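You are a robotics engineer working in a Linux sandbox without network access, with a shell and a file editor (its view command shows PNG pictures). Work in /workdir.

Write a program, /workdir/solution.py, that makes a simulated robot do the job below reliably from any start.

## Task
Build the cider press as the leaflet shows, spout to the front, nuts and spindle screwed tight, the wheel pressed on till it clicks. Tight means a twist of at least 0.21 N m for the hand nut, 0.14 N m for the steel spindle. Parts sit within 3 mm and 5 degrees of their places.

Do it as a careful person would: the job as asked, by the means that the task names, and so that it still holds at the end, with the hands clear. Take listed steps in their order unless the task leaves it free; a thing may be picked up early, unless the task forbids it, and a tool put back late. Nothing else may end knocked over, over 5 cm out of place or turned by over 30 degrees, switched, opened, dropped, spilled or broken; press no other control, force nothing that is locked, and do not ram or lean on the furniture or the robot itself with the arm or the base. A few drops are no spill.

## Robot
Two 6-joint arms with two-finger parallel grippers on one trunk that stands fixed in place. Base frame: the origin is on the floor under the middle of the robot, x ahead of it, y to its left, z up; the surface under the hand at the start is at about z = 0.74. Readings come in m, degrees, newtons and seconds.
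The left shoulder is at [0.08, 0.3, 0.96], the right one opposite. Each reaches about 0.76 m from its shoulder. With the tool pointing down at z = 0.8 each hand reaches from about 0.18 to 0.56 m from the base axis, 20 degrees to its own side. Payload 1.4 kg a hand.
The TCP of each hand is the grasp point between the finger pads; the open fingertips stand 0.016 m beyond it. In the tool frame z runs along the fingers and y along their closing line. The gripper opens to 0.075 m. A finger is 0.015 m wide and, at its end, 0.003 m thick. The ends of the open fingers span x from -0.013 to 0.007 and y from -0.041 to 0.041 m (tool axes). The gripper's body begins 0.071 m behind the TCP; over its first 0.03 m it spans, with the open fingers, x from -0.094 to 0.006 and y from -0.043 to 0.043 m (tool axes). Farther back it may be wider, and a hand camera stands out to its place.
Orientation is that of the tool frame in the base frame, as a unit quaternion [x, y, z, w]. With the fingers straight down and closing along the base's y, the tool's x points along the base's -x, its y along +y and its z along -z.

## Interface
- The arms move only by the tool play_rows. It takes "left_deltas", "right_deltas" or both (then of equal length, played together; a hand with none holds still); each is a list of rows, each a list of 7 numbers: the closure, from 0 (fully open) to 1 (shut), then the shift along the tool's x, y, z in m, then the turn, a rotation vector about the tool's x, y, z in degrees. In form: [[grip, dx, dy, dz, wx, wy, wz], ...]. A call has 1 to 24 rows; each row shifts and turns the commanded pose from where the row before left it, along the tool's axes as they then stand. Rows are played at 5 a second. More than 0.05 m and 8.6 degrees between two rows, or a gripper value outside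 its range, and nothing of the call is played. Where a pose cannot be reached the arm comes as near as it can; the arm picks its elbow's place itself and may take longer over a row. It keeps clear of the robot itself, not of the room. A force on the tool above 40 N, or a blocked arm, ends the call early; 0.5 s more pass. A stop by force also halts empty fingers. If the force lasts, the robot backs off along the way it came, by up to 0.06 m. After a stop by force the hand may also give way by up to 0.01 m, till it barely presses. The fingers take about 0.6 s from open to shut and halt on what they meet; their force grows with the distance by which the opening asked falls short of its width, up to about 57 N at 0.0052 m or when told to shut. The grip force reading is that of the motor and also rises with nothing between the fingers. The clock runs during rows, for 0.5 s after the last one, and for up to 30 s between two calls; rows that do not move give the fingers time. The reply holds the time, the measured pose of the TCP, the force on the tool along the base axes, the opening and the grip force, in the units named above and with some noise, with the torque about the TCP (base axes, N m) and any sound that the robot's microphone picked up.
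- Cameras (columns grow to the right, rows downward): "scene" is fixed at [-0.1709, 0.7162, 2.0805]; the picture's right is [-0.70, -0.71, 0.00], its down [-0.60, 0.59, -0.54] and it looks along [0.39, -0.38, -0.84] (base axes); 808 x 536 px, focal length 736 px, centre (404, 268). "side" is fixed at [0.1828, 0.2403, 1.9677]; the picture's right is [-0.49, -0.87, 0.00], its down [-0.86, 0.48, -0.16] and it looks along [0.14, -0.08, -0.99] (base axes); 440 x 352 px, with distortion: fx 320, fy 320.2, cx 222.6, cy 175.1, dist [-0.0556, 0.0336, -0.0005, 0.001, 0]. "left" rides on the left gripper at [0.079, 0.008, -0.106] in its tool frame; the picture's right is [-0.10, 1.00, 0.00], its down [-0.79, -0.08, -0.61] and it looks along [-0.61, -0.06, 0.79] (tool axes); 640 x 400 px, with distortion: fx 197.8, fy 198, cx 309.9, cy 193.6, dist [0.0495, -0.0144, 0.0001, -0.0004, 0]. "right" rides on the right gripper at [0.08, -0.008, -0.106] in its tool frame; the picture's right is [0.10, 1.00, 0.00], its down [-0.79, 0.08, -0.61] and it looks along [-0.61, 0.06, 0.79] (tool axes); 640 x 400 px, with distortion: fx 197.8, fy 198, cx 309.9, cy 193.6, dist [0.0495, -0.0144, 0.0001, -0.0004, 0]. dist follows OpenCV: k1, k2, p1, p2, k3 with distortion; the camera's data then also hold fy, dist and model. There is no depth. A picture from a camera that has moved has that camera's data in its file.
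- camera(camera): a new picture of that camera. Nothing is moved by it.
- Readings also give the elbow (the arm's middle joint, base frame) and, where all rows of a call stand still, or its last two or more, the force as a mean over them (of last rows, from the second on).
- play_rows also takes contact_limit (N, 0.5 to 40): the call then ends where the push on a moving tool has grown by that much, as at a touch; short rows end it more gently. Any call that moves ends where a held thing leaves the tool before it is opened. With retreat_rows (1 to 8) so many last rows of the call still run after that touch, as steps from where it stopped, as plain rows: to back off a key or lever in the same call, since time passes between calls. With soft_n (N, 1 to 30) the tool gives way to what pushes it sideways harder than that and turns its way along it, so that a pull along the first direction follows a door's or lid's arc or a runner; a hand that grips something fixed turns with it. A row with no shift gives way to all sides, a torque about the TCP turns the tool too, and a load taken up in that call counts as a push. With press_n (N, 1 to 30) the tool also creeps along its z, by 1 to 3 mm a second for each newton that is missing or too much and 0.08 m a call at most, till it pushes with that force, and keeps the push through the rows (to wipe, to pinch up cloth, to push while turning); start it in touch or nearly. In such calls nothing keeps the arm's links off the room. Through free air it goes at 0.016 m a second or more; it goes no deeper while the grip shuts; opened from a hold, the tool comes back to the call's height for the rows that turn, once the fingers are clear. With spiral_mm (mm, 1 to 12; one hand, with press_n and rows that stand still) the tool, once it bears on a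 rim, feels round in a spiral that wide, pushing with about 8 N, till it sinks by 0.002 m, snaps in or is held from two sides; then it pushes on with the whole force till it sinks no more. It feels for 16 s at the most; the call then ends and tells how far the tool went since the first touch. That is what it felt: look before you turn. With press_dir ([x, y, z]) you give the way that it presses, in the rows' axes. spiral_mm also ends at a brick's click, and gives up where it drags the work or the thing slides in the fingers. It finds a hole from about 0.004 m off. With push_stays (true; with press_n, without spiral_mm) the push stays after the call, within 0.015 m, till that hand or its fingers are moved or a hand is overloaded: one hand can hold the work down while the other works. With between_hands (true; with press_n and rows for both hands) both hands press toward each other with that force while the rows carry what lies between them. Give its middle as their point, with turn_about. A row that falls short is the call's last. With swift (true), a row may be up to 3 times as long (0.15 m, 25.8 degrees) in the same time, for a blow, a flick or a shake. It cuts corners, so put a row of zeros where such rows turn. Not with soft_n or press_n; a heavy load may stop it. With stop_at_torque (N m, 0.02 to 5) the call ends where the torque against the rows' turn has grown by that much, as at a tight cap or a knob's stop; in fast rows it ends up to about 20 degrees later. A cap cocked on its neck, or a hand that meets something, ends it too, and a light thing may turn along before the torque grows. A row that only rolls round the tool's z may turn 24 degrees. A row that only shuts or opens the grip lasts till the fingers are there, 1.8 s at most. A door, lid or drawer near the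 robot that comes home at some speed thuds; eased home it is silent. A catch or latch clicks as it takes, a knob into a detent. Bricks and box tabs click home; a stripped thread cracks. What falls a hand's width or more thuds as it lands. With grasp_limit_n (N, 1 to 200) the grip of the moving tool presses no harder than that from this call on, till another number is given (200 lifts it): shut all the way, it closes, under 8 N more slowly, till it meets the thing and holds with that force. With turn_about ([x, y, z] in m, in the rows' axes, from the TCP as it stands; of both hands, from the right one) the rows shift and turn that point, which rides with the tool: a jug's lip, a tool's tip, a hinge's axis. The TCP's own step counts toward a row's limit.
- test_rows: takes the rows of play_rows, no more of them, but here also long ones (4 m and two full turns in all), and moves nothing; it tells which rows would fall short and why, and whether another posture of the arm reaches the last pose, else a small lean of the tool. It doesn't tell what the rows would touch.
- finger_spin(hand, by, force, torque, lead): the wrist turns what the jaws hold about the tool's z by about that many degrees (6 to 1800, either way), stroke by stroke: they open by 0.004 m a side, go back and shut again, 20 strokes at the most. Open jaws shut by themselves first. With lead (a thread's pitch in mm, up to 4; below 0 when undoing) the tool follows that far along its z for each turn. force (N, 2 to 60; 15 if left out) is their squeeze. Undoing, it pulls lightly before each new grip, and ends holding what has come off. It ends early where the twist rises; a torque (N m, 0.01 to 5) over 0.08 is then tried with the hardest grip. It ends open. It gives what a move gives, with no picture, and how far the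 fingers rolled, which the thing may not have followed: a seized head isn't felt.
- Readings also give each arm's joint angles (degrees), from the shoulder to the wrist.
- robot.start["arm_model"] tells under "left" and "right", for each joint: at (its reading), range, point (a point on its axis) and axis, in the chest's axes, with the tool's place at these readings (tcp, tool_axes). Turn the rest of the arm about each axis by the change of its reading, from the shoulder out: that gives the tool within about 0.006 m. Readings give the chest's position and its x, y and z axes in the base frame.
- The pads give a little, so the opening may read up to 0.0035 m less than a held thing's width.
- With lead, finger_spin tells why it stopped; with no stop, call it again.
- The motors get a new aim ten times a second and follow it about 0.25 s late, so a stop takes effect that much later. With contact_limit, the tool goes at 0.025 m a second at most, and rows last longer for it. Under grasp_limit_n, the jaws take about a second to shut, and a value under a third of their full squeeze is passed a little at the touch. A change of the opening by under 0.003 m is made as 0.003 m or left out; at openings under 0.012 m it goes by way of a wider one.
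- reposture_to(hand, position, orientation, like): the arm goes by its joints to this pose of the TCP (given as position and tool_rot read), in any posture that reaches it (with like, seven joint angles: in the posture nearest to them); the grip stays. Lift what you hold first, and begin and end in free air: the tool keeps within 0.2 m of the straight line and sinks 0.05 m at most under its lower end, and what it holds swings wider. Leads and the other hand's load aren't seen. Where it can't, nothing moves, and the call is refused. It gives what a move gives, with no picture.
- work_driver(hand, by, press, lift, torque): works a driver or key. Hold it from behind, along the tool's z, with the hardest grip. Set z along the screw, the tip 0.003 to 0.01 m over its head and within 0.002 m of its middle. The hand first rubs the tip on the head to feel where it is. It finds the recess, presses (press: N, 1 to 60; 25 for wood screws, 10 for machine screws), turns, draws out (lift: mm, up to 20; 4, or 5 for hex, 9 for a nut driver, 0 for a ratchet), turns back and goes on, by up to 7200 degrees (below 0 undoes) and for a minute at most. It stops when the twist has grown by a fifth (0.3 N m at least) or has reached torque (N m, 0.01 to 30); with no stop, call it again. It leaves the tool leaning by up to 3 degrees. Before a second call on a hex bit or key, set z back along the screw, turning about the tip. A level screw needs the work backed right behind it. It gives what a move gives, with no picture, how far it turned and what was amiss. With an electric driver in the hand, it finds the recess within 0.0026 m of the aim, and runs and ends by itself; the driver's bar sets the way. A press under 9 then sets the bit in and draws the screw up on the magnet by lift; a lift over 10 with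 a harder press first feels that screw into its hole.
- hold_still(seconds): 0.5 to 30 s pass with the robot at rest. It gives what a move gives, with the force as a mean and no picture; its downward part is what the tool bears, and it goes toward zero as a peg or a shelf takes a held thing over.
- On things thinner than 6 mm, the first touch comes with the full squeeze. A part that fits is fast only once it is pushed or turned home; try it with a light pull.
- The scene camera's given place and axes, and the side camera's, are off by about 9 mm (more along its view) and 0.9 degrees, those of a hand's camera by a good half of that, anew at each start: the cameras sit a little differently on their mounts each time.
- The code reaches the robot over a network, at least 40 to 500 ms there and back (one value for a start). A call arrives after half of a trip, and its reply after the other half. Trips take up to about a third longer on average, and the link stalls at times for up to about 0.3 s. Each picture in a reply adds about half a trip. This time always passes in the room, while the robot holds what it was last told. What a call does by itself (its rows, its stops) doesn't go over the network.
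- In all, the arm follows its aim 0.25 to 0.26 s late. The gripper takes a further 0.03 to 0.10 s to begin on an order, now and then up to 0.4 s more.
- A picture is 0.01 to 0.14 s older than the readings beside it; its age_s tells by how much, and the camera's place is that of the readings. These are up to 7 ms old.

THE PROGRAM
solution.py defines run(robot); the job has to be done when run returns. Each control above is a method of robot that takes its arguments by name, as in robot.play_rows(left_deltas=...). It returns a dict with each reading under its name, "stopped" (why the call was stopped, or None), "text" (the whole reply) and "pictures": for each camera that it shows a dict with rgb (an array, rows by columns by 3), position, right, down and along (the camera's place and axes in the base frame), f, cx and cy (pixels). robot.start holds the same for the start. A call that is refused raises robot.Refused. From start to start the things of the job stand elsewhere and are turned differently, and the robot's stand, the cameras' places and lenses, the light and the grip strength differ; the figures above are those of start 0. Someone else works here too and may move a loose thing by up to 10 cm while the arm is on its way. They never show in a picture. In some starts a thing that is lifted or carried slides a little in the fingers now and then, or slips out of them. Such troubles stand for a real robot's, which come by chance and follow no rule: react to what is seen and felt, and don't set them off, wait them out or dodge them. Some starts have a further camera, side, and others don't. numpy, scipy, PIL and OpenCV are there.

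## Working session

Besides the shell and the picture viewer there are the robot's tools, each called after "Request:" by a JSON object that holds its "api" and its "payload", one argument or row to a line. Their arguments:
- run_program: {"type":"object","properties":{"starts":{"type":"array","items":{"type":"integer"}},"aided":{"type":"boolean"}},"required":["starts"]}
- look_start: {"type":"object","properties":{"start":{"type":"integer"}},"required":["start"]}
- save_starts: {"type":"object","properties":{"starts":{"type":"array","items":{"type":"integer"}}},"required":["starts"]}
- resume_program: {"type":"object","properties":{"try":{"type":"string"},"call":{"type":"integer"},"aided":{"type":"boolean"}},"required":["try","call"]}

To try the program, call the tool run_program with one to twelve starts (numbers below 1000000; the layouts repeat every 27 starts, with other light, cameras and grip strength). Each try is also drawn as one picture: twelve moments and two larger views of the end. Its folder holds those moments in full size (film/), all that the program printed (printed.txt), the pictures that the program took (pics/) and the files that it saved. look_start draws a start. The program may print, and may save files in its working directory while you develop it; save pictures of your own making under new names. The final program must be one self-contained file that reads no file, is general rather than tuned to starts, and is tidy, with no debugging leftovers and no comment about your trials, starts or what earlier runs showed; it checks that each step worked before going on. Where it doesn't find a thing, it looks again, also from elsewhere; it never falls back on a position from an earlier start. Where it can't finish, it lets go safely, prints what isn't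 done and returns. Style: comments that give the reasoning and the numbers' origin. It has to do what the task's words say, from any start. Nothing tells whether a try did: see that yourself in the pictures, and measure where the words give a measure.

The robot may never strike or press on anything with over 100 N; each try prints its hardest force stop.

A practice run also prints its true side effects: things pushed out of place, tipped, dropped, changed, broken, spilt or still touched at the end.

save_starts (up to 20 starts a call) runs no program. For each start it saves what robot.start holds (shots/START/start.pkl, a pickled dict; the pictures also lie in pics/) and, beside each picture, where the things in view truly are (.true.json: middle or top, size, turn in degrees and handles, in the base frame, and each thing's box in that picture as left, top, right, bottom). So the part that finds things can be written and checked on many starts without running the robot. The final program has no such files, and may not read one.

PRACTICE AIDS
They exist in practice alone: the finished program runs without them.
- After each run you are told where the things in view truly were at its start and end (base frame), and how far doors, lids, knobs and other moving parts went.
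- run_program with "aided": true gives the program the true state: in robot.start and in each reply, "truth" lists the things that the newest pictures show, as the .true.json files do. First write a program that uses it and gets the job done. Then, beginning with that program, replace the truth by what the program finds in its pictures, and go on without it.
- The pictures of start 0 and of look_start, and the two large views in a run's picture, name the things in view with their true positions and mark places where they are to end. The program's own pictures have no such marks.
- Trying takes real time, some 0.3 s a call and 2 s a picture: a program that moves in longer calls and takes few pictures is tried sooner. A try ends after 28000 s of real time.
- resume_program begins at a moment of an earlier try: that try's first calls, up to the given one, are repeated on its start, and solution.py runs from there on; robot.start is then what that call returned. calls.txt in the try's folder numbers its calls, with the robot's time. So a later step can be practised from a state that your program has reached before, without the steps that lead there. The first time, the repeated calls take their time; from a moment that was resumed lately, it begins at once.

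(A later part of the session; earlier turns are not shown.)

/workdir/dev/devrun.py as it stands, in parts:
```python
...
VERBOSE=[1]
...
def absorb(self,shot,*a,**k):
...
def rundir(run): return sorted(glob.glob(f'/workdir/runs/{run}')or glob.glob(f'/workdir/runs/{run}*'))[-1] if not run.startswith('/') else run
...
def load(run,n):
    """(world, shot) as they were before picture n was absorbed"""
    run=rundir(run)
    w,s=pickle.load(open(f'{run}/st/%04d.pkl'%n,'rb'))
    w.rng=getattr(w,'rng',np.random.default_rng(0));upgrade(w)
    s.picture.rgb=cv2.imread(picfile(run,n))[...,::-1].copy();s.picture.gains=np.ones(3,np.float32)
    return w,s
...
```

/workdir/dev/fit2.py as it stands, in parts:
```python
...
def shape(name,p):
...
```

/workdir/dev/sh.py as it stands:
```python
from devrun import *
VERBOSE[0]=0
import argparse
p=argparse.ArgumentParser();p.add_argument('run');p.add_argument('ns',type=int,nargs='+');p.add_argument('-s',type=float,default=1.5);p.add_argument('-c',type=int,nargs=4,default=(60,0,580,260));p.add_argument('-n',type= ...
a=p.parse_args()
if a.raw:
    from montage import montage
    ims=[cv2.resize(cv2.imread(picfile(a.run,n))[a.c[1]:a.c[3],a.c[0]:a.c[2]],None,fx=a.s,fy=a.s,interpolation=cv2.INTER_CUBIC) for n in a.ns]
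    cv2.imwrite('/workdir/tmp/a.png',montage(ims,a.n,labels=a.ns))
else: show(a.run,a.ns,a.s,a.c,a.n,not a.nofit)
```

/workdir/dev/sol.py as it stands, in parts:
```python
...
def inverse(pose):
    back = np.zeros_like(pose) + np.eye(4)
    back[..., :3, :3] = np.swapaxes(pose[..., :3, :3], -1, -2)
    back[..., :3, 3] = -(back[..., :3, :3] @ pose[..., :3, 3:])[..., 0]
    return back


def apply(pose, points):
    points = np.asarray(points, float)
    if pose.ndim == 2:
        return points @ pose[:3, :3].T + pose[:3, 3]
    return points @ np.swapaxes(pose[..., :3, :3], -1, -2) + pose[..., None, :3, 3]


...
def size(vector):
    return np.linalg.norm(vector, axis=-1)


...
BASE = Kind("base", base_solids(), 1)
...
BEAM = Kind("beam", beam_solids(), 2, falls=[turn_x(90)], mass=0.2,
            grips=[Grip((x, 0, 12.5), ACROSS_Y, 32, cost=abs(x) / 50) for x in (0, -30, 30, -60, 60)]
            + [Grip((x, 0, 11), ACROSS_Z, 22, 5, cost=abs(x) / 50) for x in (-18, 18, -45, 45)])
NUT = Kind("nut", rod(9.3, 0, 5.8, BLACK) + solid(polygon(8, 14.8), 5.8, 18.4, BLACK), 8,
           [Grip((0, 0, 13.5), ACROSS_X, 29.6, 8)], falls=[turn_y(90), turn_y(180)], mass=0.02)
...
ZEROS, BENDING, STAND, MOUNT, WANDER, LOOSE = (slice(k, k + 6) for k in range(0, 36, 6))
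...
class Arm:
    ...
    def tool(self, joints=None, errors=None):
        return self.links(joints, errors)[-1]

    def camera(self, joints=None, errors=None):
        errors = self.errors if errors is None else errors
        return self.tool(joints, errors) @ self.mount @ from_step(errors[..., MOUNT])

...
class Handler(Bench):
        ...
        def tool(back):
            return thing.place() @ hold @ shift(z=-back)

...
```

View /workdir/tmp/a.png

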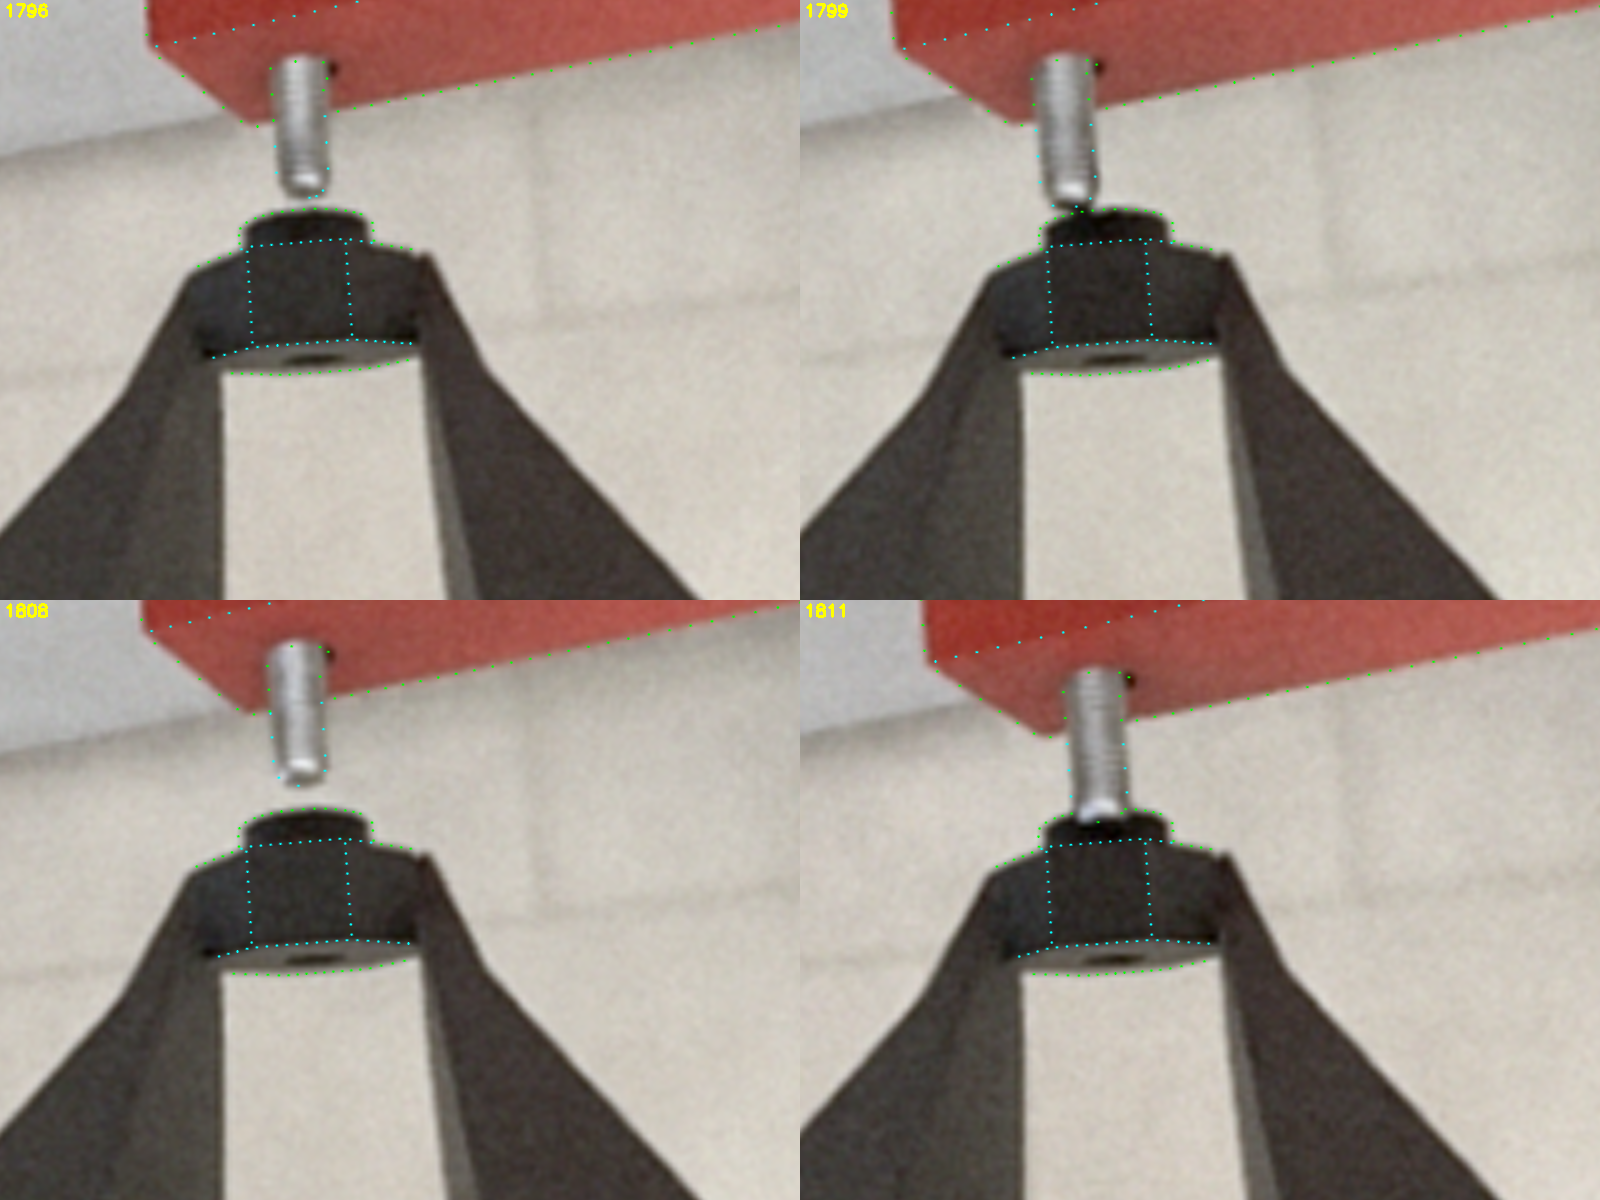

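```bash
cd /workdir/dev; cat > t37.py <<'E'
from devrun import *
VERBOSE[0]=0
run=sys.argv[1];a,z=int(sys.argv[2]),int(sys.argv[3])
for f in sorted(glob.glob(rundir(run)+'/st/*.pkl')):
    n=int(os.path.basename(f)[:4])
    if not a<=n<=z: continue
    w,s=load(run,n);th=s.arm.held
    def desc():
        if th is None: return ''
        cam=inverse(s.arm.tool(s.joints))@s.arm.camera(s.joints)
        return 'hand %s camdist %.1f mount %s'%((apply(th.pose,th.kind.shape.middle)*1e3).round(1),size(apply(th.pose,th.kind.shape.middle)-cam[:3,3])*1e3,(s.arm.errors[MOUNT][:3]*1e3).round(1))
    d0=desc();c0=s.arm.camera(s.joints);w.absorb(s);c1=s.arm.camera(s.joints)
    print(n,s.arm.hand[0],d0,'->',desc(),'cam moved',((c1-c0)[:3,3]*1e3).round(1),' '.join('%s%d/%d'%(x.kind.name[:3],x.match*100,x.points) for x in w.things if x.points>20 and x.kind in (BASE,BEAM,NUT)))
E
python t37.py 037_start187 1773 1812; python t37.py 037_start176 1061 1106
```

```text
1773 l  ->  cam moved [-0.1  0.3 -0.4] bas89/220 bea98/220
1777 l  ->  cam moved [-0.8 -0.  -0.5] nut100/60
1782 l  ->  cam moved [ 0.  -0.  -0.2] nut100/62
1785 l  ->  cam moved [ 0.1  0.2 -0.4] nut100/72
1789 l hand [ 3.1 -0.  11.2] camdist 138.3 mount [ 4.4 -0.6  2.1] -> hand [ 3.1 -0.1 10.7] camdist 137.8 mount [ 4.4 -0.6  2.1] cam moved [ 0.  -0.2  0.3] nut97/46
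1793 l hand [ 3.1 -0.1 10.7] camdist 137.8 mount [ 4.4 -0.6  2.1] -> hand [ 3.4 -0.1 10.3] camdist 137.3 mount [ 4.4 -0.6  2.1] cam moved [-0.5  0.5  0.7] bas92/55 bea94/129 nut100/47
1796 l hand [ 3.4 -0.1 10.3] camdist 137.3 mount [ 4.4 -0.6  2.1] -> hand [ 3.6 -0.2 10.1] camdist 137.1 mount [ 4.4 -0.6  2.1] cam moved [-0.3 -0.2 -0.1] bas96/63 bea91/137 nut100/48
1799 l hand [ 3.6 -0.2 10.1] camdist 137.1 mount [ 4.4 -0.6  2.1] -> hand [ 3.6 -0.2 10.1] camdist 137.1 mount [ 4.4 -0.6  2.1] cam moved [0.1 0.2 0.5] bas93/64 bea91/130 nut97/46
1803 l hand [ 3.6 -0.2 10.1] camdist 137.1 mount [ 4.4 -0.6  2.1] -> hand [ 3.7 -0.2  9.9] camdist 136.9 mount [ 4.4 -0.6  2.1] cam moved [-0.4  0.6 -0.5] bas97/68 bea90/130 nut100/43
1806 l hand [ 3.7 -0.2  9.9] camdist 136.9 mount [ 4.4 -0.6  2.1] -> hand [ 3.7 -0.2  9.8] camdist 136.8 mount [ 4.4 -0.6  2.1] cam moved [ 0.3  0.3 -0.2] bas96/66 bea90/140 nut100/45
1808 l hand [ 3.7 -0.2  9.8] camdist 136.8 mount [ 4.4 -0.6  2.1] -> hand [ 3.8 -0.2  9.7] camdist 136.7 mount [ 4.4 -0.6  2.1] cam moved [-0.1  0.1  0.1] bas96/64 bea89/135 nut100/45
1811 l hand [ 3.8 -0.2  9.7] camdist 136.7 mount [ 4.4 -0.6  2.1] -> hand [ 3.7 -0.2  9.8] camdist 136.7 mount [ 4.4 -0.6  2.1] cam moved [-0.1 -1.   0.3] bas92/27 bea92/126 nut97/42
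1061 l  ->  cam moved [0.1 0.1 0.2] bas100/59 bea100/118
1068 r  ->  cam moved [-0.8  0.6  0.1] bas92/108 bea80/21 nut100/57
1071 r  ->  cam moved [ 0.6 -0.2  0.3] bas100/95 nut100/63
1075 r  ->  cam moved [-0.8  0.1 -0.7] bas100/69 nut97/73
1080 r hand [ 3.3 -0.  10.3] camdist 136.5 mount [ 1.1 -2.3  3.6] -> hand [ 3.3  0.  10.2] camdist 136.4 mount [ 1.1 -2.3  3.6] cam moved [ 1.7 -1.1  0.3] bas98/84 nut97/45
1083 r hand [ 3.3  0.  10.2] camdist 136.4 mount [ 1.1 -2.3  3.6] -> hand [ 3.7 -0.   9.6] camdist 135.6 mount [ 1.1 -2.3  3.6] cam moved [-0.9  1.1  0.3] bas95/94 bea91/257 nut95/48
1085 r hand [ 3.7 -0.   9.6] camdist 135.6 mount [ 1.1 -2.3  3.6] -> hand [3.9 0.  9.3] camdist 135.3 mount [ 1.1 -2.3  3.7] cam moved [-0.1  0.5 -0.2] bas95/97 bea92/246 nut95/47
1088 r hand [3.9 0.  9.3] camdist 135.3 mount [ 1.1 -2.3  3.7] -> hand [4.  0.  9.1] camdist 135.0 mount [ 1.1 -2.3  3.7] cam moved [0.5 0.4 0.5] bas97/95 bea95/250 nut95/41
1092 r hand [4.  0.  9.1] camdist 135.0 mount [ 1.1 -2.3  3.7] -> hand [4.1 0.1 8.9] camdist 134.9 mount [ 1.1 -2.3  3.7] cam moved [-0.3 -0.1 -0.5] bas96/96 bea93/249 nut95/46
1095 r hand [4.1 0.1 8.9] camdist 134.9 mount [ 1.1 -2.3  3.7] -> hand [4.4 0.1 8.5] camdist 134.3 mount [ 1.1 -2.3  3.7] cam moved [-0.1 -0.5  0. ] bas94/79 bea93/251 nut95/47
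1099 r hand [4.4 0.1 8.5] camdist 134.3 mount [ 1.1 -2.3  3.7] -> hand [4.5 0.1 8.4] camdist 134.2 mount [ 1.1 -2.3  3.7] cam moved [-0.   0.2  0. ] bas94/99 bea92/247 nut94/50
1101 r hand [4.5 0.1 8.4] camdist 134.2 mount [ 1.1 -2.3  3.7] -> hand [4.6 0.1 8.3] camdist 134.0 mount [ 1.1 -2.3  3.7] cam moved [ 0.  -0.2  0. ] bas95/99 bea94/245 nut94/50
1103 r hand [4.6 0.1 8.3] camdist 134.0 mount [ 1.1 -2.3  3.7] -> hand [4.7 0.  8.1] camdist 133.9 mount [ 1.1 -2.3  3.7] cam moved [ 0.3 -0.2  0. ] bas97/99 bea93/246 nut95/49
1105 r hand [4.7 0.  8.1] camdist 133.9 mount [ 1.1 -2.3  3.7] -> hand [4.7 0.  8.1] camdist 133.8 mount [ 1.1 -2.3  3.7] cam moved [0.  0.  0.1] bas98/97 bea93/245 nut95/49
```

```bash
cd /workdir/runs; for s in 172 173 177 175 170; do echo "=== $s"; grep -n "^While\|^RESULT\|^!!" 037_start$s/log.txt | cut -c1-140 | head -9; done; echo; L=$(grep -n "^While" 037_start172/log.txt | head -1 | cut -d: -f1); sed -n "$((L-8)),$((L+32))p" 037_start172/log.txt | cut -c1-150
```

```text
=== 172
228:While fitting the stave: the stave is not where it was.
236:While fitting the stave: the stave is not where it was.
244:While fitting the stave: the stave is not where it was.
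252:While fitting the stave: the stave is not where it was.
260:While fitting the stave: the stave is not where it was.
269:While fitting the stave: the stave is not where it was.
278:While fitting the stave: the stave is not where it was.
287:While fitting the stave: the stave is not where it was.
295:While fitting the stave: the stave is not where it was.
=== 173
344:While fitting the stave: the stave sits askew.
407:While fitting the stave: the stave was not found.
411:While fitting the stave: the stave is out of reach.
415:While fitting the stave: the stave is out of reach.
419:While fitting the stave: the stave is out of reach.
423:While fitting the stave: the stave is out of reach.
442:RESULT done 9 failures [(7, 'stave', 1), (9, 'stave', 13)] time 1687 wait 1395 robot 1232 calls 663
=== 177
285:While fitting the stave: the stave did not go into its seat.
330:!! call 659 play_rows heard thud stopped stopped in row 8 (right hand): the held thing left the tool; the commanded pose is now the meas
331:While fitting the stave: the right arm was stopped: stopped in row 8 (right hand): the held thing left the tool; the commanded pose is n
455:While fitting the stave: the stave did not go into its seat.
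461:While fitting the stave: the stave cannot be brought to its place as it is held.
467:While fitting the stave: the stave cannot be brought to its place as it is held.
472:While fitting the stave: the stave cannot be brought to its place as it is held.
478:While fitting the stave: the stave cannot be brought to its place as it is held.
484:While fitting the stave: the stave cannot be brought to its place as it is held.
=== 175
175:!! call 225 play_rows heard None stopped stopped in row 11 (left hand): the arm was blocked (hand on something outside); the commanded p
176:While fitting the stave: the left arm was stopped: stopped in row 11 (left hand): the arm was blocked (hand on something outside); the c
427:!! call 690 play_rows heard None stopped stopped in row 23 (right hand): the arm was blocked; the commanded pose is now the measured one
428:While fitting the beam: the right arm was stopped: stopped in row 23 (right hand): the arm was blocked; the commanded pose is now the me
430:!! call 695 play_rows heard None stopped stopped in row 12 (right hand): the arm was blocked; the commanded pose is now the measured one
431:While fitting the beam: the right arm was stopped: stopped in row 12 (right hand): the arm was blocked; the commanded pose is now the me
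433:!! call 700 play_rows heard None stopped stopped in row 13 (right hand): the arm was blocked; the commanded pose is now the measured one
434:While fitting the beam: the right arm was stopped: stopped in row 13 (right hand): the arm was blocked; the commanded pose is now the me
436:!! call 705 play_rows heard None stopped stopped in row 10 (right hand): the arm was blocked; the commanded pose is now the measured one
=== 170
380:While fitting the stave: the stave did not go into its seat.
596:While fitting the nut: the nut is not where it was.
633:While fitting the nut: the nut is not where it was.
656:While fitting the nut: the nut was not found.
660:While fitting the nut: the place of the nut is out of reach.
663:While fitting the nut: the place of the nut is out of reach.
666:While fitting the nut: the place of the nut is out of reach.
682:RESULT done 13 failures [(8, 'stave', 1), (13, 'nut', 12)] time 2811 wait 2537 robot 2330 calls 1206

  #300 r cam 2.3mm 0.16° (0.2s) bas96/287
    left 300 [-0.3 -0.2 0.6 | -0.5 -0.3 -0.1] F [0.6 0.5 0.1] w45.7 m97/140  
++ done 5 stave fails 0 at [58.5 0.3 29.9 | -0.4 -0.2 89.4] truth ([703, 0, 820], -90.0)
== snap s05 call 300 t 551.8
-- fit 6 stave call 300 t 551.8
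    direct stave 1.5 300  F [ 0.5 -0.2 -0.5] w23.9   
    take stave right grip 0 tilt 54 at [ 0.47 -0.4   0.8 ] ([453, -405, 798], -87.0)
  #303 r cam 1.7mm 0.32° (0.1s) sta0/72
While fitting the stave: the stave is not where it was.
== snap t0303 call 303 t 560.8
  #311 r cam 1.3mm 0.59° (0.2s) 
  #314 r cam 0.7mm 0.26° (0.1s) 
-- fit 6 stave call 314 t 577.3
    direct stave 2.0 314  F [ 0.1  0.2 -0. ] w23.9   
    take stave right grip 0 tilt 57 at [ 0.46 -0.4   0.8 ] ([444, -406, 798], -89.0)
  #317 r cam 1.5mm 0.29° (0.1s) sta35/78
While fitting the stave: the stave is not where it was.
== snap t0317 call 317 t 583.8
  #325 r cam 1.8mm 0.35° (0.2s) bas100/30
  #328 r cam 0.6mm 0.18° (0.1s) 
-- fit 6 stave call 328 t 600.8
    direct stave 2.0 328  F [-0.1  0.   0.2] w23.9   
    take stave right grip 0 tilt 54 at [ 0.45 -0.4   0.8 ] ([444, -406, 798], -89.0)
  #331 r cam 1.8mm 0.45° (0.2s) sta32/75
While fitting the stave: the stave is not where it was.
== snap t0331 call 331 t 607.9
  #339 r cam 1.4mm 0.44° (0.2s) 
  #342 r cam 0.7mm 0.12° (0.2s) 
-- fit 6 stave call 342 t 624.4
    direct stave 1.9 342  F [-0.1  0.1  0.1] w23.9   
    take stave right grip 0 tilt 60 at [ 0.45 -0.4   0.8 ] ([444, -406, 798], -89.0)
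  #345 r cam 1.4mm 0.35° (0.1s) sta35/80
While fitting the stave: the stave is not where it was.
== snap t0345 call 345 t 632.4
  #352 r cam 1.3mm 0.31° (0.2s) 
  #355 r cam 0.5mm 0.11° (0.1s) 
-- fit 6 stave call 355 t 646.6
    direct stave 1.9 355  F [ 0.   0.2 -0.1] w23.9   
    take stave right grip 0 tilt 57 at [ 0.45 -0.4   0.8 ] ([444, -406, 798], -89.0)
  #358 r cam 1.5mm 0.33° (0.1s) sta40/76
While fitting the stave: the stave is not where it was.
```

```bash
cd /workdir/dev; python sh.py 037_start172 303 311 317 331 -s 2.2 -c 140 20 500 280 2>&1 | tail -8; sed -n 195,221p ../runs/037_start172/log.txt | cut -c1-130
```

```text
    down 256 [0.6 -0.7 9.1 | -0.2 -0.1 -0.4] F [ 0.2  0.4 -1.7] w9.0 m100/82  
  #257 l cam 0.3mm 0.08° (0.2s) bas97/218 sta*100/76
    look 257 [-0.2 -0.3 9.1 | -0.2 0.0 -0.1] F [ 0.2  0.4 -1.7] w9.0 m100/76  
  #260 l cam 0.9mm 0.06° (0.2s) bas96/256
    left 260 [-0.0 -0.1 0.1 | -0.3 0.0 -0.0] F [ 1.  -0.7 -0.6] w23.9 m100/67  
++ done 4 stave fails 0 at [-1.7 62.0 29.9 | -0.5 0.1 -179.9] truth ([644, 62, 820], 0.0)
== snap s04 call 260 t 473.1
-- fit 5 stave call 260 t 473.1
    direct stave 9.8 260  F [ 1.  -0.7 -0.6] w23.9   
    by_hand inf 260  F [ 1.  -0.7 -0.6] w23.9   
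    take stave right grip 5 tilt 72 at [ 0.52 -0.4   0.8 ] ([503, -403, 798], -87.0)
  #266 r cam 0.6mm 0.16° (0.2s) bas95/104
  #268 r cam 0.3mm 0.11° (0.2s) bas97/84
  #273 r cam 1.0mm 0.26° (0.2s) bas99/104 sta42/92
  #283 r cam 3.0mm 0.11° (0.2s) bas76/105 sta*99/182
  #286 r cam 1.6mm 0.16° (0.2s) bas76/85 sta*90/193
  #288 r cam 0.3mm 0.12° (0.1s) bas77/95 sta*97/193
    hover 288 [0.5 2.8 18.2 | 2.6 -0.3 0.3] F [-1.5  0.4 -0.1] w38.7 m97/193  
    down 289 [-1.0 3.3 16.0 | 2.6 -0.1 0.3] F [ 1.2  1.1 -0.9] w38.7 m97/193  
    down 290 [1.3 -1.2 15.4 | 2.3 -0.1 -0.1] F [-1.2 -1.   0.2] w38.7 m97/193  
    down 291 [2.0 -0.3 13.1 | 0.2 -0.6 -0.2] F [-2.1 -1.6 -0.4] w38.7 m97/193  
  #292 r cam 0.8mm 0.11° (0.2s) bas81/76 sta*99/172
    look 292 [0.9 -0.6 13.2 | 0.1 -0.8 -0.3] F [-2.1 -1.6 -0.4] w38.7 m99/172  
  #297 r cam 1.0mm 0.08° (0.2s) bas81/86 sta*100/151
    look 297 [-0.5 -0.6 0.6 | -0.4 0.0 0.4] F [ 1.1  0.9 -1.5] w38.7 m100/151  
  #300 r cam 2.3mm 0.16° (0.2s) bas96/287
    left 300 [-0.3 -0.2 0.6 | -0.5 -0.3 -0.1] F [0.6 0.5 0.1] w45.7 m97/140  
```

View /workdir/tmp/a.png

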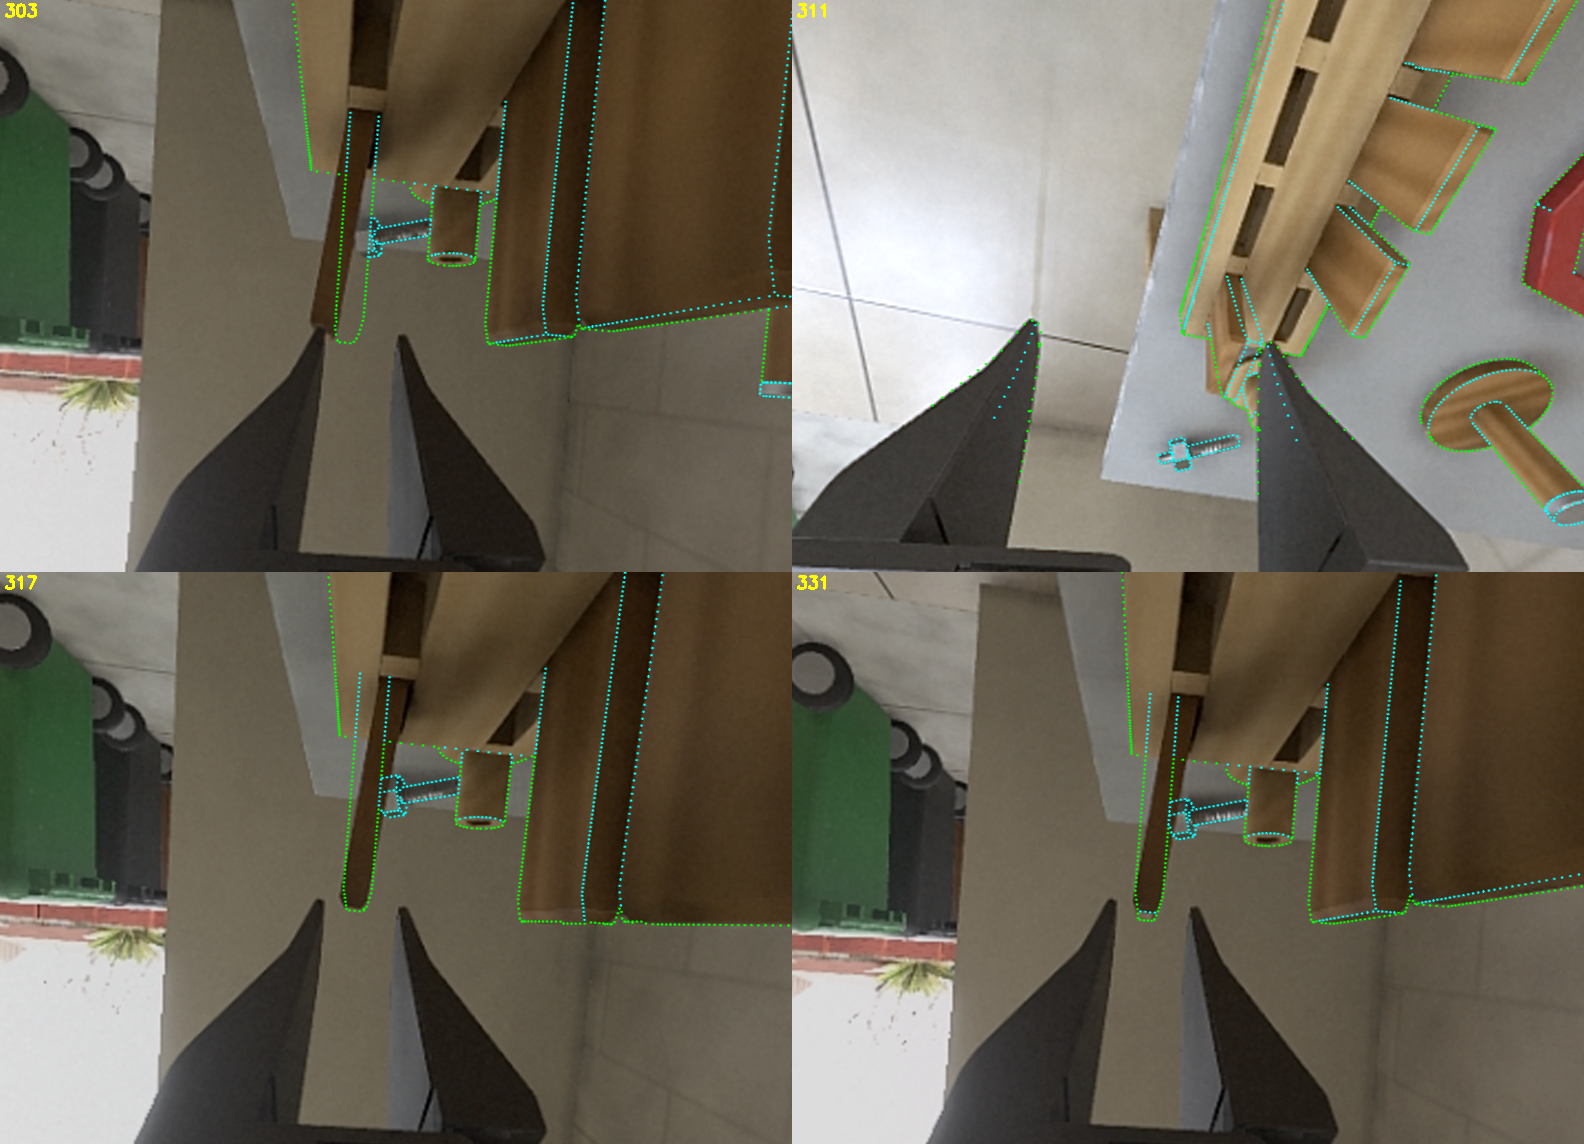

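```bash
cd /workdir/runs; sed -n 325,412p 037_start173/log.txt | grep -v "== snap" | cut -c1-125 | awk '!/^  #/ || /sta[0-9]/' | head -60
```

```text
    hover 505 [2.9 3.0 20.8 | 2.8 -0.9 0.0] F [ 0.7 -0.5 -0.8] w9.0 m14/21  
    down 506 [1.4 2.8 17.0 | 2.6 -0.5 0.2] F [1.4 0.4 0.3] w9.0 m14/21  
    down 507 [2.0 2.0 16.7 | 2.8 -0.3 -0.2] F [-1.8 -0.3  1.4] w9.0 m14/21  
    down 508 [3.0 3.1 -1.6 | 0.1 -0.3 -0.0] F [5.2 1.9 1.2] w9.0 m14/21  
    look 509 [3.6 1.3 -2.3 | -0.0 -0.4 -0.2] F [5.2 1.9 1.2] w9.0 m0/0  
  #512 r cam 1.2mm 0.11° (0.3s) bas89/69 sta40/32
    left 512 [-0.0 0.0 0.0 | 0.0 0.0 0.0] F [-0.8  0.2  0.6] w23.9 m40/32  
    left 518 [-4.6 -11.2 -0.4 | -2.6 0.5 -2.3] F [-0.6 -0.2  0.3] w23.9 m63/91  
    left 522 [-14.9 -13.1 -2.3 | -4.4 8.3 -4.2] F [-0.6 -0.2  0.3] w23.9 m70/89  
    left 525 [-15.3 -13.5 -3.5 | -4.5 8.3 -4.5] F [-0.6 -0.2  0.3] w23.9 m97/35  
While fitting the stave: the stave sits askew.
-- fit 7 stave call 530 t 995.6
    direct stave 3.2 530  F [ 0.4 -0.2  0.1] w75.1   
    take stave right grip 5 tilt 30 at [ 0.45 -0.28  0.8 ] ([464, -286, 798], -98.0)
  #552 r cam 1.5mm 0.23° (0.3s) bas98/104 sta*71/81 sta40/50
  #554 r cam 0.2mm 0.19° (0.3s) bas99/104 sta*48/85 sta40/50
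  #554 r cam 0.0mm 0.01° (0.1s) bas99/104 sta*74/198 sta40/50
    hover 566 [-0.4 -0.5 19.6 | -2.2 -0.0 0.5] F [ 0.3 -0.2  0. ] w38.7 m96/56  
    down 567 [-1.2 -1.0 16.6 | -2.4 0.3 0.6] F [0.  0.  0.6] w38.7 m96/56  
    down 568 [0.4 1.0 14.3 | -2.1 0.0 0.0] F [ 0.8  0.3 -0.5] w38.7 m96/56  
    down 569 [0.4 3.2 10.5 | 0.2 -0.5 0.4] F [ 0.2  0.5 -0.7] w38.7 m96/56  
  #570 r cam 0.9mm 0.31° (0.3s) bas90/250 sta*76/63 sta39/127
    look 570 [0.9 1.7 10.8 | 0.2 -0.5 0.7] F [ 0.2  0.5 -0.7] w38.7 m76/63  
  #573 r cam 0.8mm 0.09° (0.2s) bas86/209 sta23/99
    left 573 [0.0 1.6 1.4 | 0.4 0.3 -0.1] F [ 0.1  0.3 -0.2] w45.7 m83/67  
++ done 7 stave fails 1 at [-60.3 2.1 30.7 | -0.6 0.3 -94.2] truth ([482, 4, 827], -94.0)
-- fit 8 stave call 573 t 1068.0
    direct stave 0.9 573  F [ 0.   1.1 -0.2] w75.1   
    take stave right grip 0 tilt 33 at [ 0.4  -0.33  0.8 ] ([407, -332, 798], -98.0)
  #590 r cam 0.8mm 0.27° (0.3s) bas94/68 sta*90/66 sta26/96 sta18/92 rin43/30
  #593 r cam 0.6mm 0.09° (0.3s) bas92/76 sta*68/22 sta20/100 sta18/116
  #596 r cam 0.5mm 0.09° (0.3s) bas97/78 sta*61/21 sta25/92 sta26/103
    hover 596 [0.7 -0.7 19.3 | -0.9 1.5 -0.4] F [-0.1  0.6 -0.2] w9.0 m61/21  
    down 597 [0.0 -0.9 17.5 | -1.1 1.7 -0.5] F [-0.4 -0.9  0. ] w9.0 m61/21  
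    down 598 [2.0 1.4 13.2 | -1.2 1.3 0.0] F [-1.  -0.1 -0.5] w9.0 m61/21  
    down 599 [1.6 0.5 8.2 | 0.2 -0.1 -0.2] F [-1.1 -0.8 -0.6] w9.0 m61/21  
  #600 r cam 0.3mm 0.23° (0.3s) bas95/74 sta*64/17 sta28/100 sta27/127 rin36/33
    look 600 [-0.2 -0.3 7.7 | -0.6 0.8 -0.0] F [-1.1 -0.8 -0.6] w9.0 m64/17  
  #603 r cam 0.5mm 0.22° (0.3s) bas94/78 sta25/82 sta42/109
    left 603 [-0.8 -2.4 -1.0 | -2.4 1.5 0.9] F [-0.1  0.9 -0.1] w23.9 m80/30  
++ done 8 stave fails 0 at [-40.1 42.4 29.6 | -1.2 -0.8 -138.2] truth ([505, 43, 820], -139.0)
  #609 l cam 0.6mm 0.13° (0.2s) bas98/174 sta41/55
  #613 l cam 1.4mm 0.31° (0.2s) bas98/93 sta20/44 sta23/69
    find stave 0.00 [0.47 0.01 0.82] tilt 90 False 616  F [ 0.3  0.  -0.6] w75.1 m20/44  
    find stave 0.00 [0.47 0.01 0.82] tilt 90 False 616  F [ 0.3  0.  -0.6] w75.1 m20/44  
    find stave 0.00 [0.47 0.01 0.82] tilt 94 False 616  F [ 0.3  0.  -0.6] w75.1 m20/44  
    find stave 0.00 [0.47 0.01 0.82] tilt 90 False 616  F [ 0.3  0.  -0.6] w75.1 m20/44  
  #636 r cam 0.4mm 0.12° (0.2s) bas97/172 sta22/40
  #639 r cam 0.2mm 0.16° (0.2s) bas96/79 sta27/61 sta10/29
    find stave 0.31 [0.47 0.01 0.83] tilt 96 False 648  F [ 0.4 -0.9 -0.5] w75.1 m0/0  
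    find stave 0.00 [0.47 0.01 0.83] tilt 90 False 648  F [ 0.4 -0.9 -0.5] w75.1 m0/0  
While fitting the stave: the stave was not found.
-- fit 9 stave call 652 t 1211.7
    direct stave inf 652  F [-0.1 -0.2 -0.3] w75.1   
While fitting the stave: the stave is out of reach.
```

```bash
cd /workdir/runs; sed -n 580,657p 037_start170/log.txt | grep -v "== snap" | cut -c1-125 | head -64; sed -n 166,176p 037_start175/log.txt | cut -c1-125
```

```text
  #1030 r cam 0.4mm 0.14° (0.2s) bas86/58 bea*100/59
    hover 1036 [-1.7 0.8 38.1 | -1.9 1.3 0.2] F [ 3.7  2.3 -2. ] w21.8 m100/59  
    down 1037 [-2.2 1.5 37.9 | -1.9 1.5 0.1] F [ 2.1  2.7 -0.5] w21.8 m100/59  
    down 1038 [2.6 0.9 43.3 | 2.6 -5.5 -0.3] F [-0.7  0.4 -0.4] w21.8 m100/59  
  #1039 r cam 1.8mm 0.25° (0.2s) bas100/26 bea*100/58
    look 1039 [3.1 0.0 45.5 | 2.7 -5.6 -0.8] F [-0.7  0.4 -0.4] w21.8 m100/58  
  #1043 r cam 1.8mm 0.15° (0.2s) bas100/28 bea*100/58
    look 1043 [1.6 0.2 1.6 | -0.8 -0.5 0.6] F [ 1.7  1.1 -0.2] w21.8 m100/58  
  #1046 r cam 1.8mm 0.26° (0.2s) bas91/61
    left 1046 [0.1 -0.5 -0.2 | 0.0 -0.0 -0.8] F [ 0.6  0.3 -0.5] w31.8 m99/120  
++ done 12 beam fails 0 at [-0.0 -0.1 165.3 | -0.0 -0.0 89.2] truth ([645, 49, 916], 90.0)
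-- fit 13 nut call 1046 t 2008.2
    direct nut 3.0 1046  F [-0.8 -0.3 -0.9] w45.9   
    take nut right grip 0 tilt 48 at [0.47 0.21 0.75] ([463, 208, 749], -106.0)
  #1050 r cam 1.2mm 0.18° (0.2s) bas96/95 rin39/53 nut0/57
While fitting the nut: the nut is not where it was.
  #1061 l cam 0.7mm 0.17° (0.1s) bas96/92 nut0/69
  #1065 l cam 1.0mm 0.06° (0.1s) bas96/147 nut0/43
  #1068 l cam 0.7mm 0.18° (0.2s) bas96/175 sta41/12 nut0/36
  #1072 l cam 0.9mm 0.34° (0.1s) 
    find nut 0.84 [0.45 0.31 0.75] tilt 177 True 1072  F [0.1 0.2 0.1] w74.9 m98/59  
    find nut 0.60 [0.45 0.31 0.75] tilt 97 True 1072  F [0.1 0.2 0.1] w74.9 m98/59  
-- fit 13 nut call 1072 t 2067.9
    direct nut inf 1072  F [0.1 0.2 0.1] w74.9   
    by_stopover inf 1072  F [0.1 0.2 0.1] w74.9   
    by_hand 5.4 1072  F [0.1 0.2 0.1] w74.9   
    take nut left grip 0 tilt 6 at [0.45 0.31 0.75] ([444, 304, 749], -107.0)
  #1075 l cam 0.9mm 0.41° (0.2s) bas90/88
  #1080 l cam 0.7mm 0.15° (0.2s) bas94/78
  #1083 l cam 0.3mm 0.13° (0.2s) bas90/60
  #1089 l cam 0.6mm 0.17° (0.2s) bas93/80 nut*100/42
  #1092 l cam 1.4mm 0.17° (0.2s) bas93/43 nut*100/42
    take nut right grip 0 tilt 58 at [ 0.41 -0.    1.08] ([411, -13, 1084], -143.0)
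  #1095 r cam 1.1mm 0.19° (0.2s) bas98/57 sta25/8 nut*66/36
  #1098 r cam 0.5mm 0.07° (0.2s) bas97/45 sta0/8 nut*63/38
  #1101 r cam 0.7mm 0.25° (0.2s) bas100/25 sta25/8 nut*65/38
  #1109 r cam 0.3mm 0.09° (0.2s) bas100/33 nut*26/45
  #1109 r cam 0.0mm 0.01° (0.1s) bas100/33 nut*67/43
  #1115 r cam 0.9mm 0.13° (0.2s) bas91/83 nut*63/46
  #1121 r cam 1.0mm 0.04° (0.2s) bas97/98 nut*60/46
    hover 1121 [-0.4 0.5 13.8 | 0.3 -0.6 0.1] F [-0.9 -0.1  0.1] w29.0 m60/46  
    down 1122 [-0.3 -0.1 9.9 | 0.1 -0.4 0.0] F [0.3 0.4 0.3] w29.0 m60/46  
    down 1123 [-0.8 1.2 0.1 | 0.4 -0.2 -0.1] F [-1.4 -0.4 -0.3] w29.0 m60/46  
  #1124 r cam 0.7mm 0.03° (0.2s) bas91/106 nut*56/46
  #1124 r cam 0.0mm 0.00° (0.0s) bas91/106 nut*60/46
    look 1124 [-0.7 0.4 0.2 | 0.4 -1.3 -0.3] F [-1.4 -0.4 -0.3] w29.0 m60/46  
  #1127 r cam 0.5mm 0.12° (0.2s) bas86/92 nut39/46
    left 1127 [-0.0 -0.0 0.0 | 0.0 -0.0 0.0] F [-0.5 -1.2 -1. ] w46.1 m39/46  
  #1130 r cam 0.5mm 0.08° (0.1s) bas93/47
    left 1130 [-1.7 -1.6 -10.6 | -2.3 -0.5 -0.2] F [ 0.1 -0.8  0.1] w75.0 m75/57  
  #1133 r cam 1.6mm 0.29° (0.2s) bas74/71 nut13/43
While fitting the nut: the nut is not where it was.
  #1141 r cam 0.3mm 0.14° (0.2s) bas97/160
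  #1145 r cam 0.5mm 0.18° (0.1s) bas100/46 nut32/64
  #1148 r cam 0.8mm 0.19° (0.2s) bas96/80 spi0/8
  #1151 r cam 0.7mm 0.18° (0.2s) bas91/200 nut22/9 spi24/163
    find nut 0.37 [ 0.64 -0.07  0.93] tilt 96 False 1151  F [-0.  -0.2 -0.3] w45.9 m22/9  
    find nut 0.05 [ 0.64 -0.07  0.93] tilt 90 False 1151  F [-0.  -0.2 -0.3] w45.9 m22/9  
  #1154 r cam 1.7mm 0.22° (0.2s) bas98/185
  #1157 r cam 1.2mm 0.08° (0.2s) bas95/195 spi24/125
    find nut 0.29 [ 0.65 -0.07  0.93] tilt 94 False 1157  F [-0.  -0.2 -0.3] w45.9 m68/19  
    find nut 0.00 [ 0.65 -0.07  0.93] tilt 92 False 1157  F [-0.  -0.2 -0.3] w45.9 m68/19  
  #1162 l cam 0.6mm 0.09° (0.2s) bas97/163
  #1165 l cam 0.5mm 0.24° (0.1s) bas95/119 sta25/8
  #219 l cam 2.2mm 0.36° (0.2s) bas95/121
    left 219 [-0.3 -0.9 2.8 | -1.0 -1.0 0.8] F [ 2.4 -0.7  0.3] w75.0 m93/44  
  #223 l cam 0.6mm 0.12° (0.2s) bas98/158
    left 223 [-0.8 -0.1 1.0 | -0.1 -0.1 0.0] F [ 0.7  0.5 -0.1] w75.0 m95/41  
++ done 2 stave fails 0 at [43.7 -41.7 27.1 | 0.8 0.2 45.3] truth ([638, 157, 820], -135.0)
== snap s02 call 223 t 404.2
-- fit 3 stave call 223 t 404.2
    direct stave 5.1 223  F [ 0.7  0.5 -0.1] w75.0   
    take stave left grip 5 tilt 66 at [ 0.39 -0.21  0.8 ] ([404, -207, 798], -89.0)
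!! call 225 play_rows heard None stopped stopped in row 11 (left hand): the arm was blocked (hand on something outside); the 
While fitting the stave: the left arm was stopped: stopped in row 11 (left hand): the arm was blocked (hand on something outs
```

```bash
cd /workdir/dev; sed -n 311,325p ../runs/037_start173/log.txt | cut -c1-125; python sh.py 037_start173 $(sed -n 311,325p ../runs/037_start173/log.txt | grep -o "^  #[0-9]*" | tr -d '# ' | uniq | tail -4 | head -3) 505 509 518 -s 1.7 -c 170 30 470 290 -n 3 2>&1 | tail -8
```

```text
  #485 r cam 6.9mm 0.51° (0.4s) bas92/78 sta*23/185
  #485 r cam 0.1mm 0.05° (0.1s) bas92/78 sta*30/173
  #485 r cam 0.1mm 0.05° (0.1s) bas92/78 sta*36/124
    look 485 [7.8 2.8 18.3 | 0.7 -1.0 0.8] F [-2.4 -2.  -0.2] w9.0 m36/124  
  #491 r cam 2.5mm 0.53° (0.3s) bas88/97 sta*32/37
  #491 r cam 0.1mm 0.02° (0.1s) bas88/97 sta*35/40
  #491 r cam 0.0mm 0.01° (0.1s) bas88/97 sta*38/31
    look 491 [10.6 1.4 17.6 | 0.3 -1.8 1.1] F [-3.  -1.6 -0.4] w9.0 m38/31  
  #494 r cam 1.7mm 0.13° (0.3s) bas93/95 sta*28/80
  #494 r cam 0.1mm 0.00° (0.1s) bas93/95 sta*25/110
  #494 r cam 0.0mm 0.00° (0.1s) bas93/95 sta*27/107
  #496 r cam 2.1mm 0.20° (0.3s) bas93/89 sta*20/30
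  #496 r cam 0.0mm 0.01° (0.1s) bas93/89 sta*10/28
  #496 r cam 0.0mm 0.01° (0.1s) bas93/89 sta*9/22
  #503 r cam 0.9mm 0.09° (0.3s) bas94/91 sta*22/18
```

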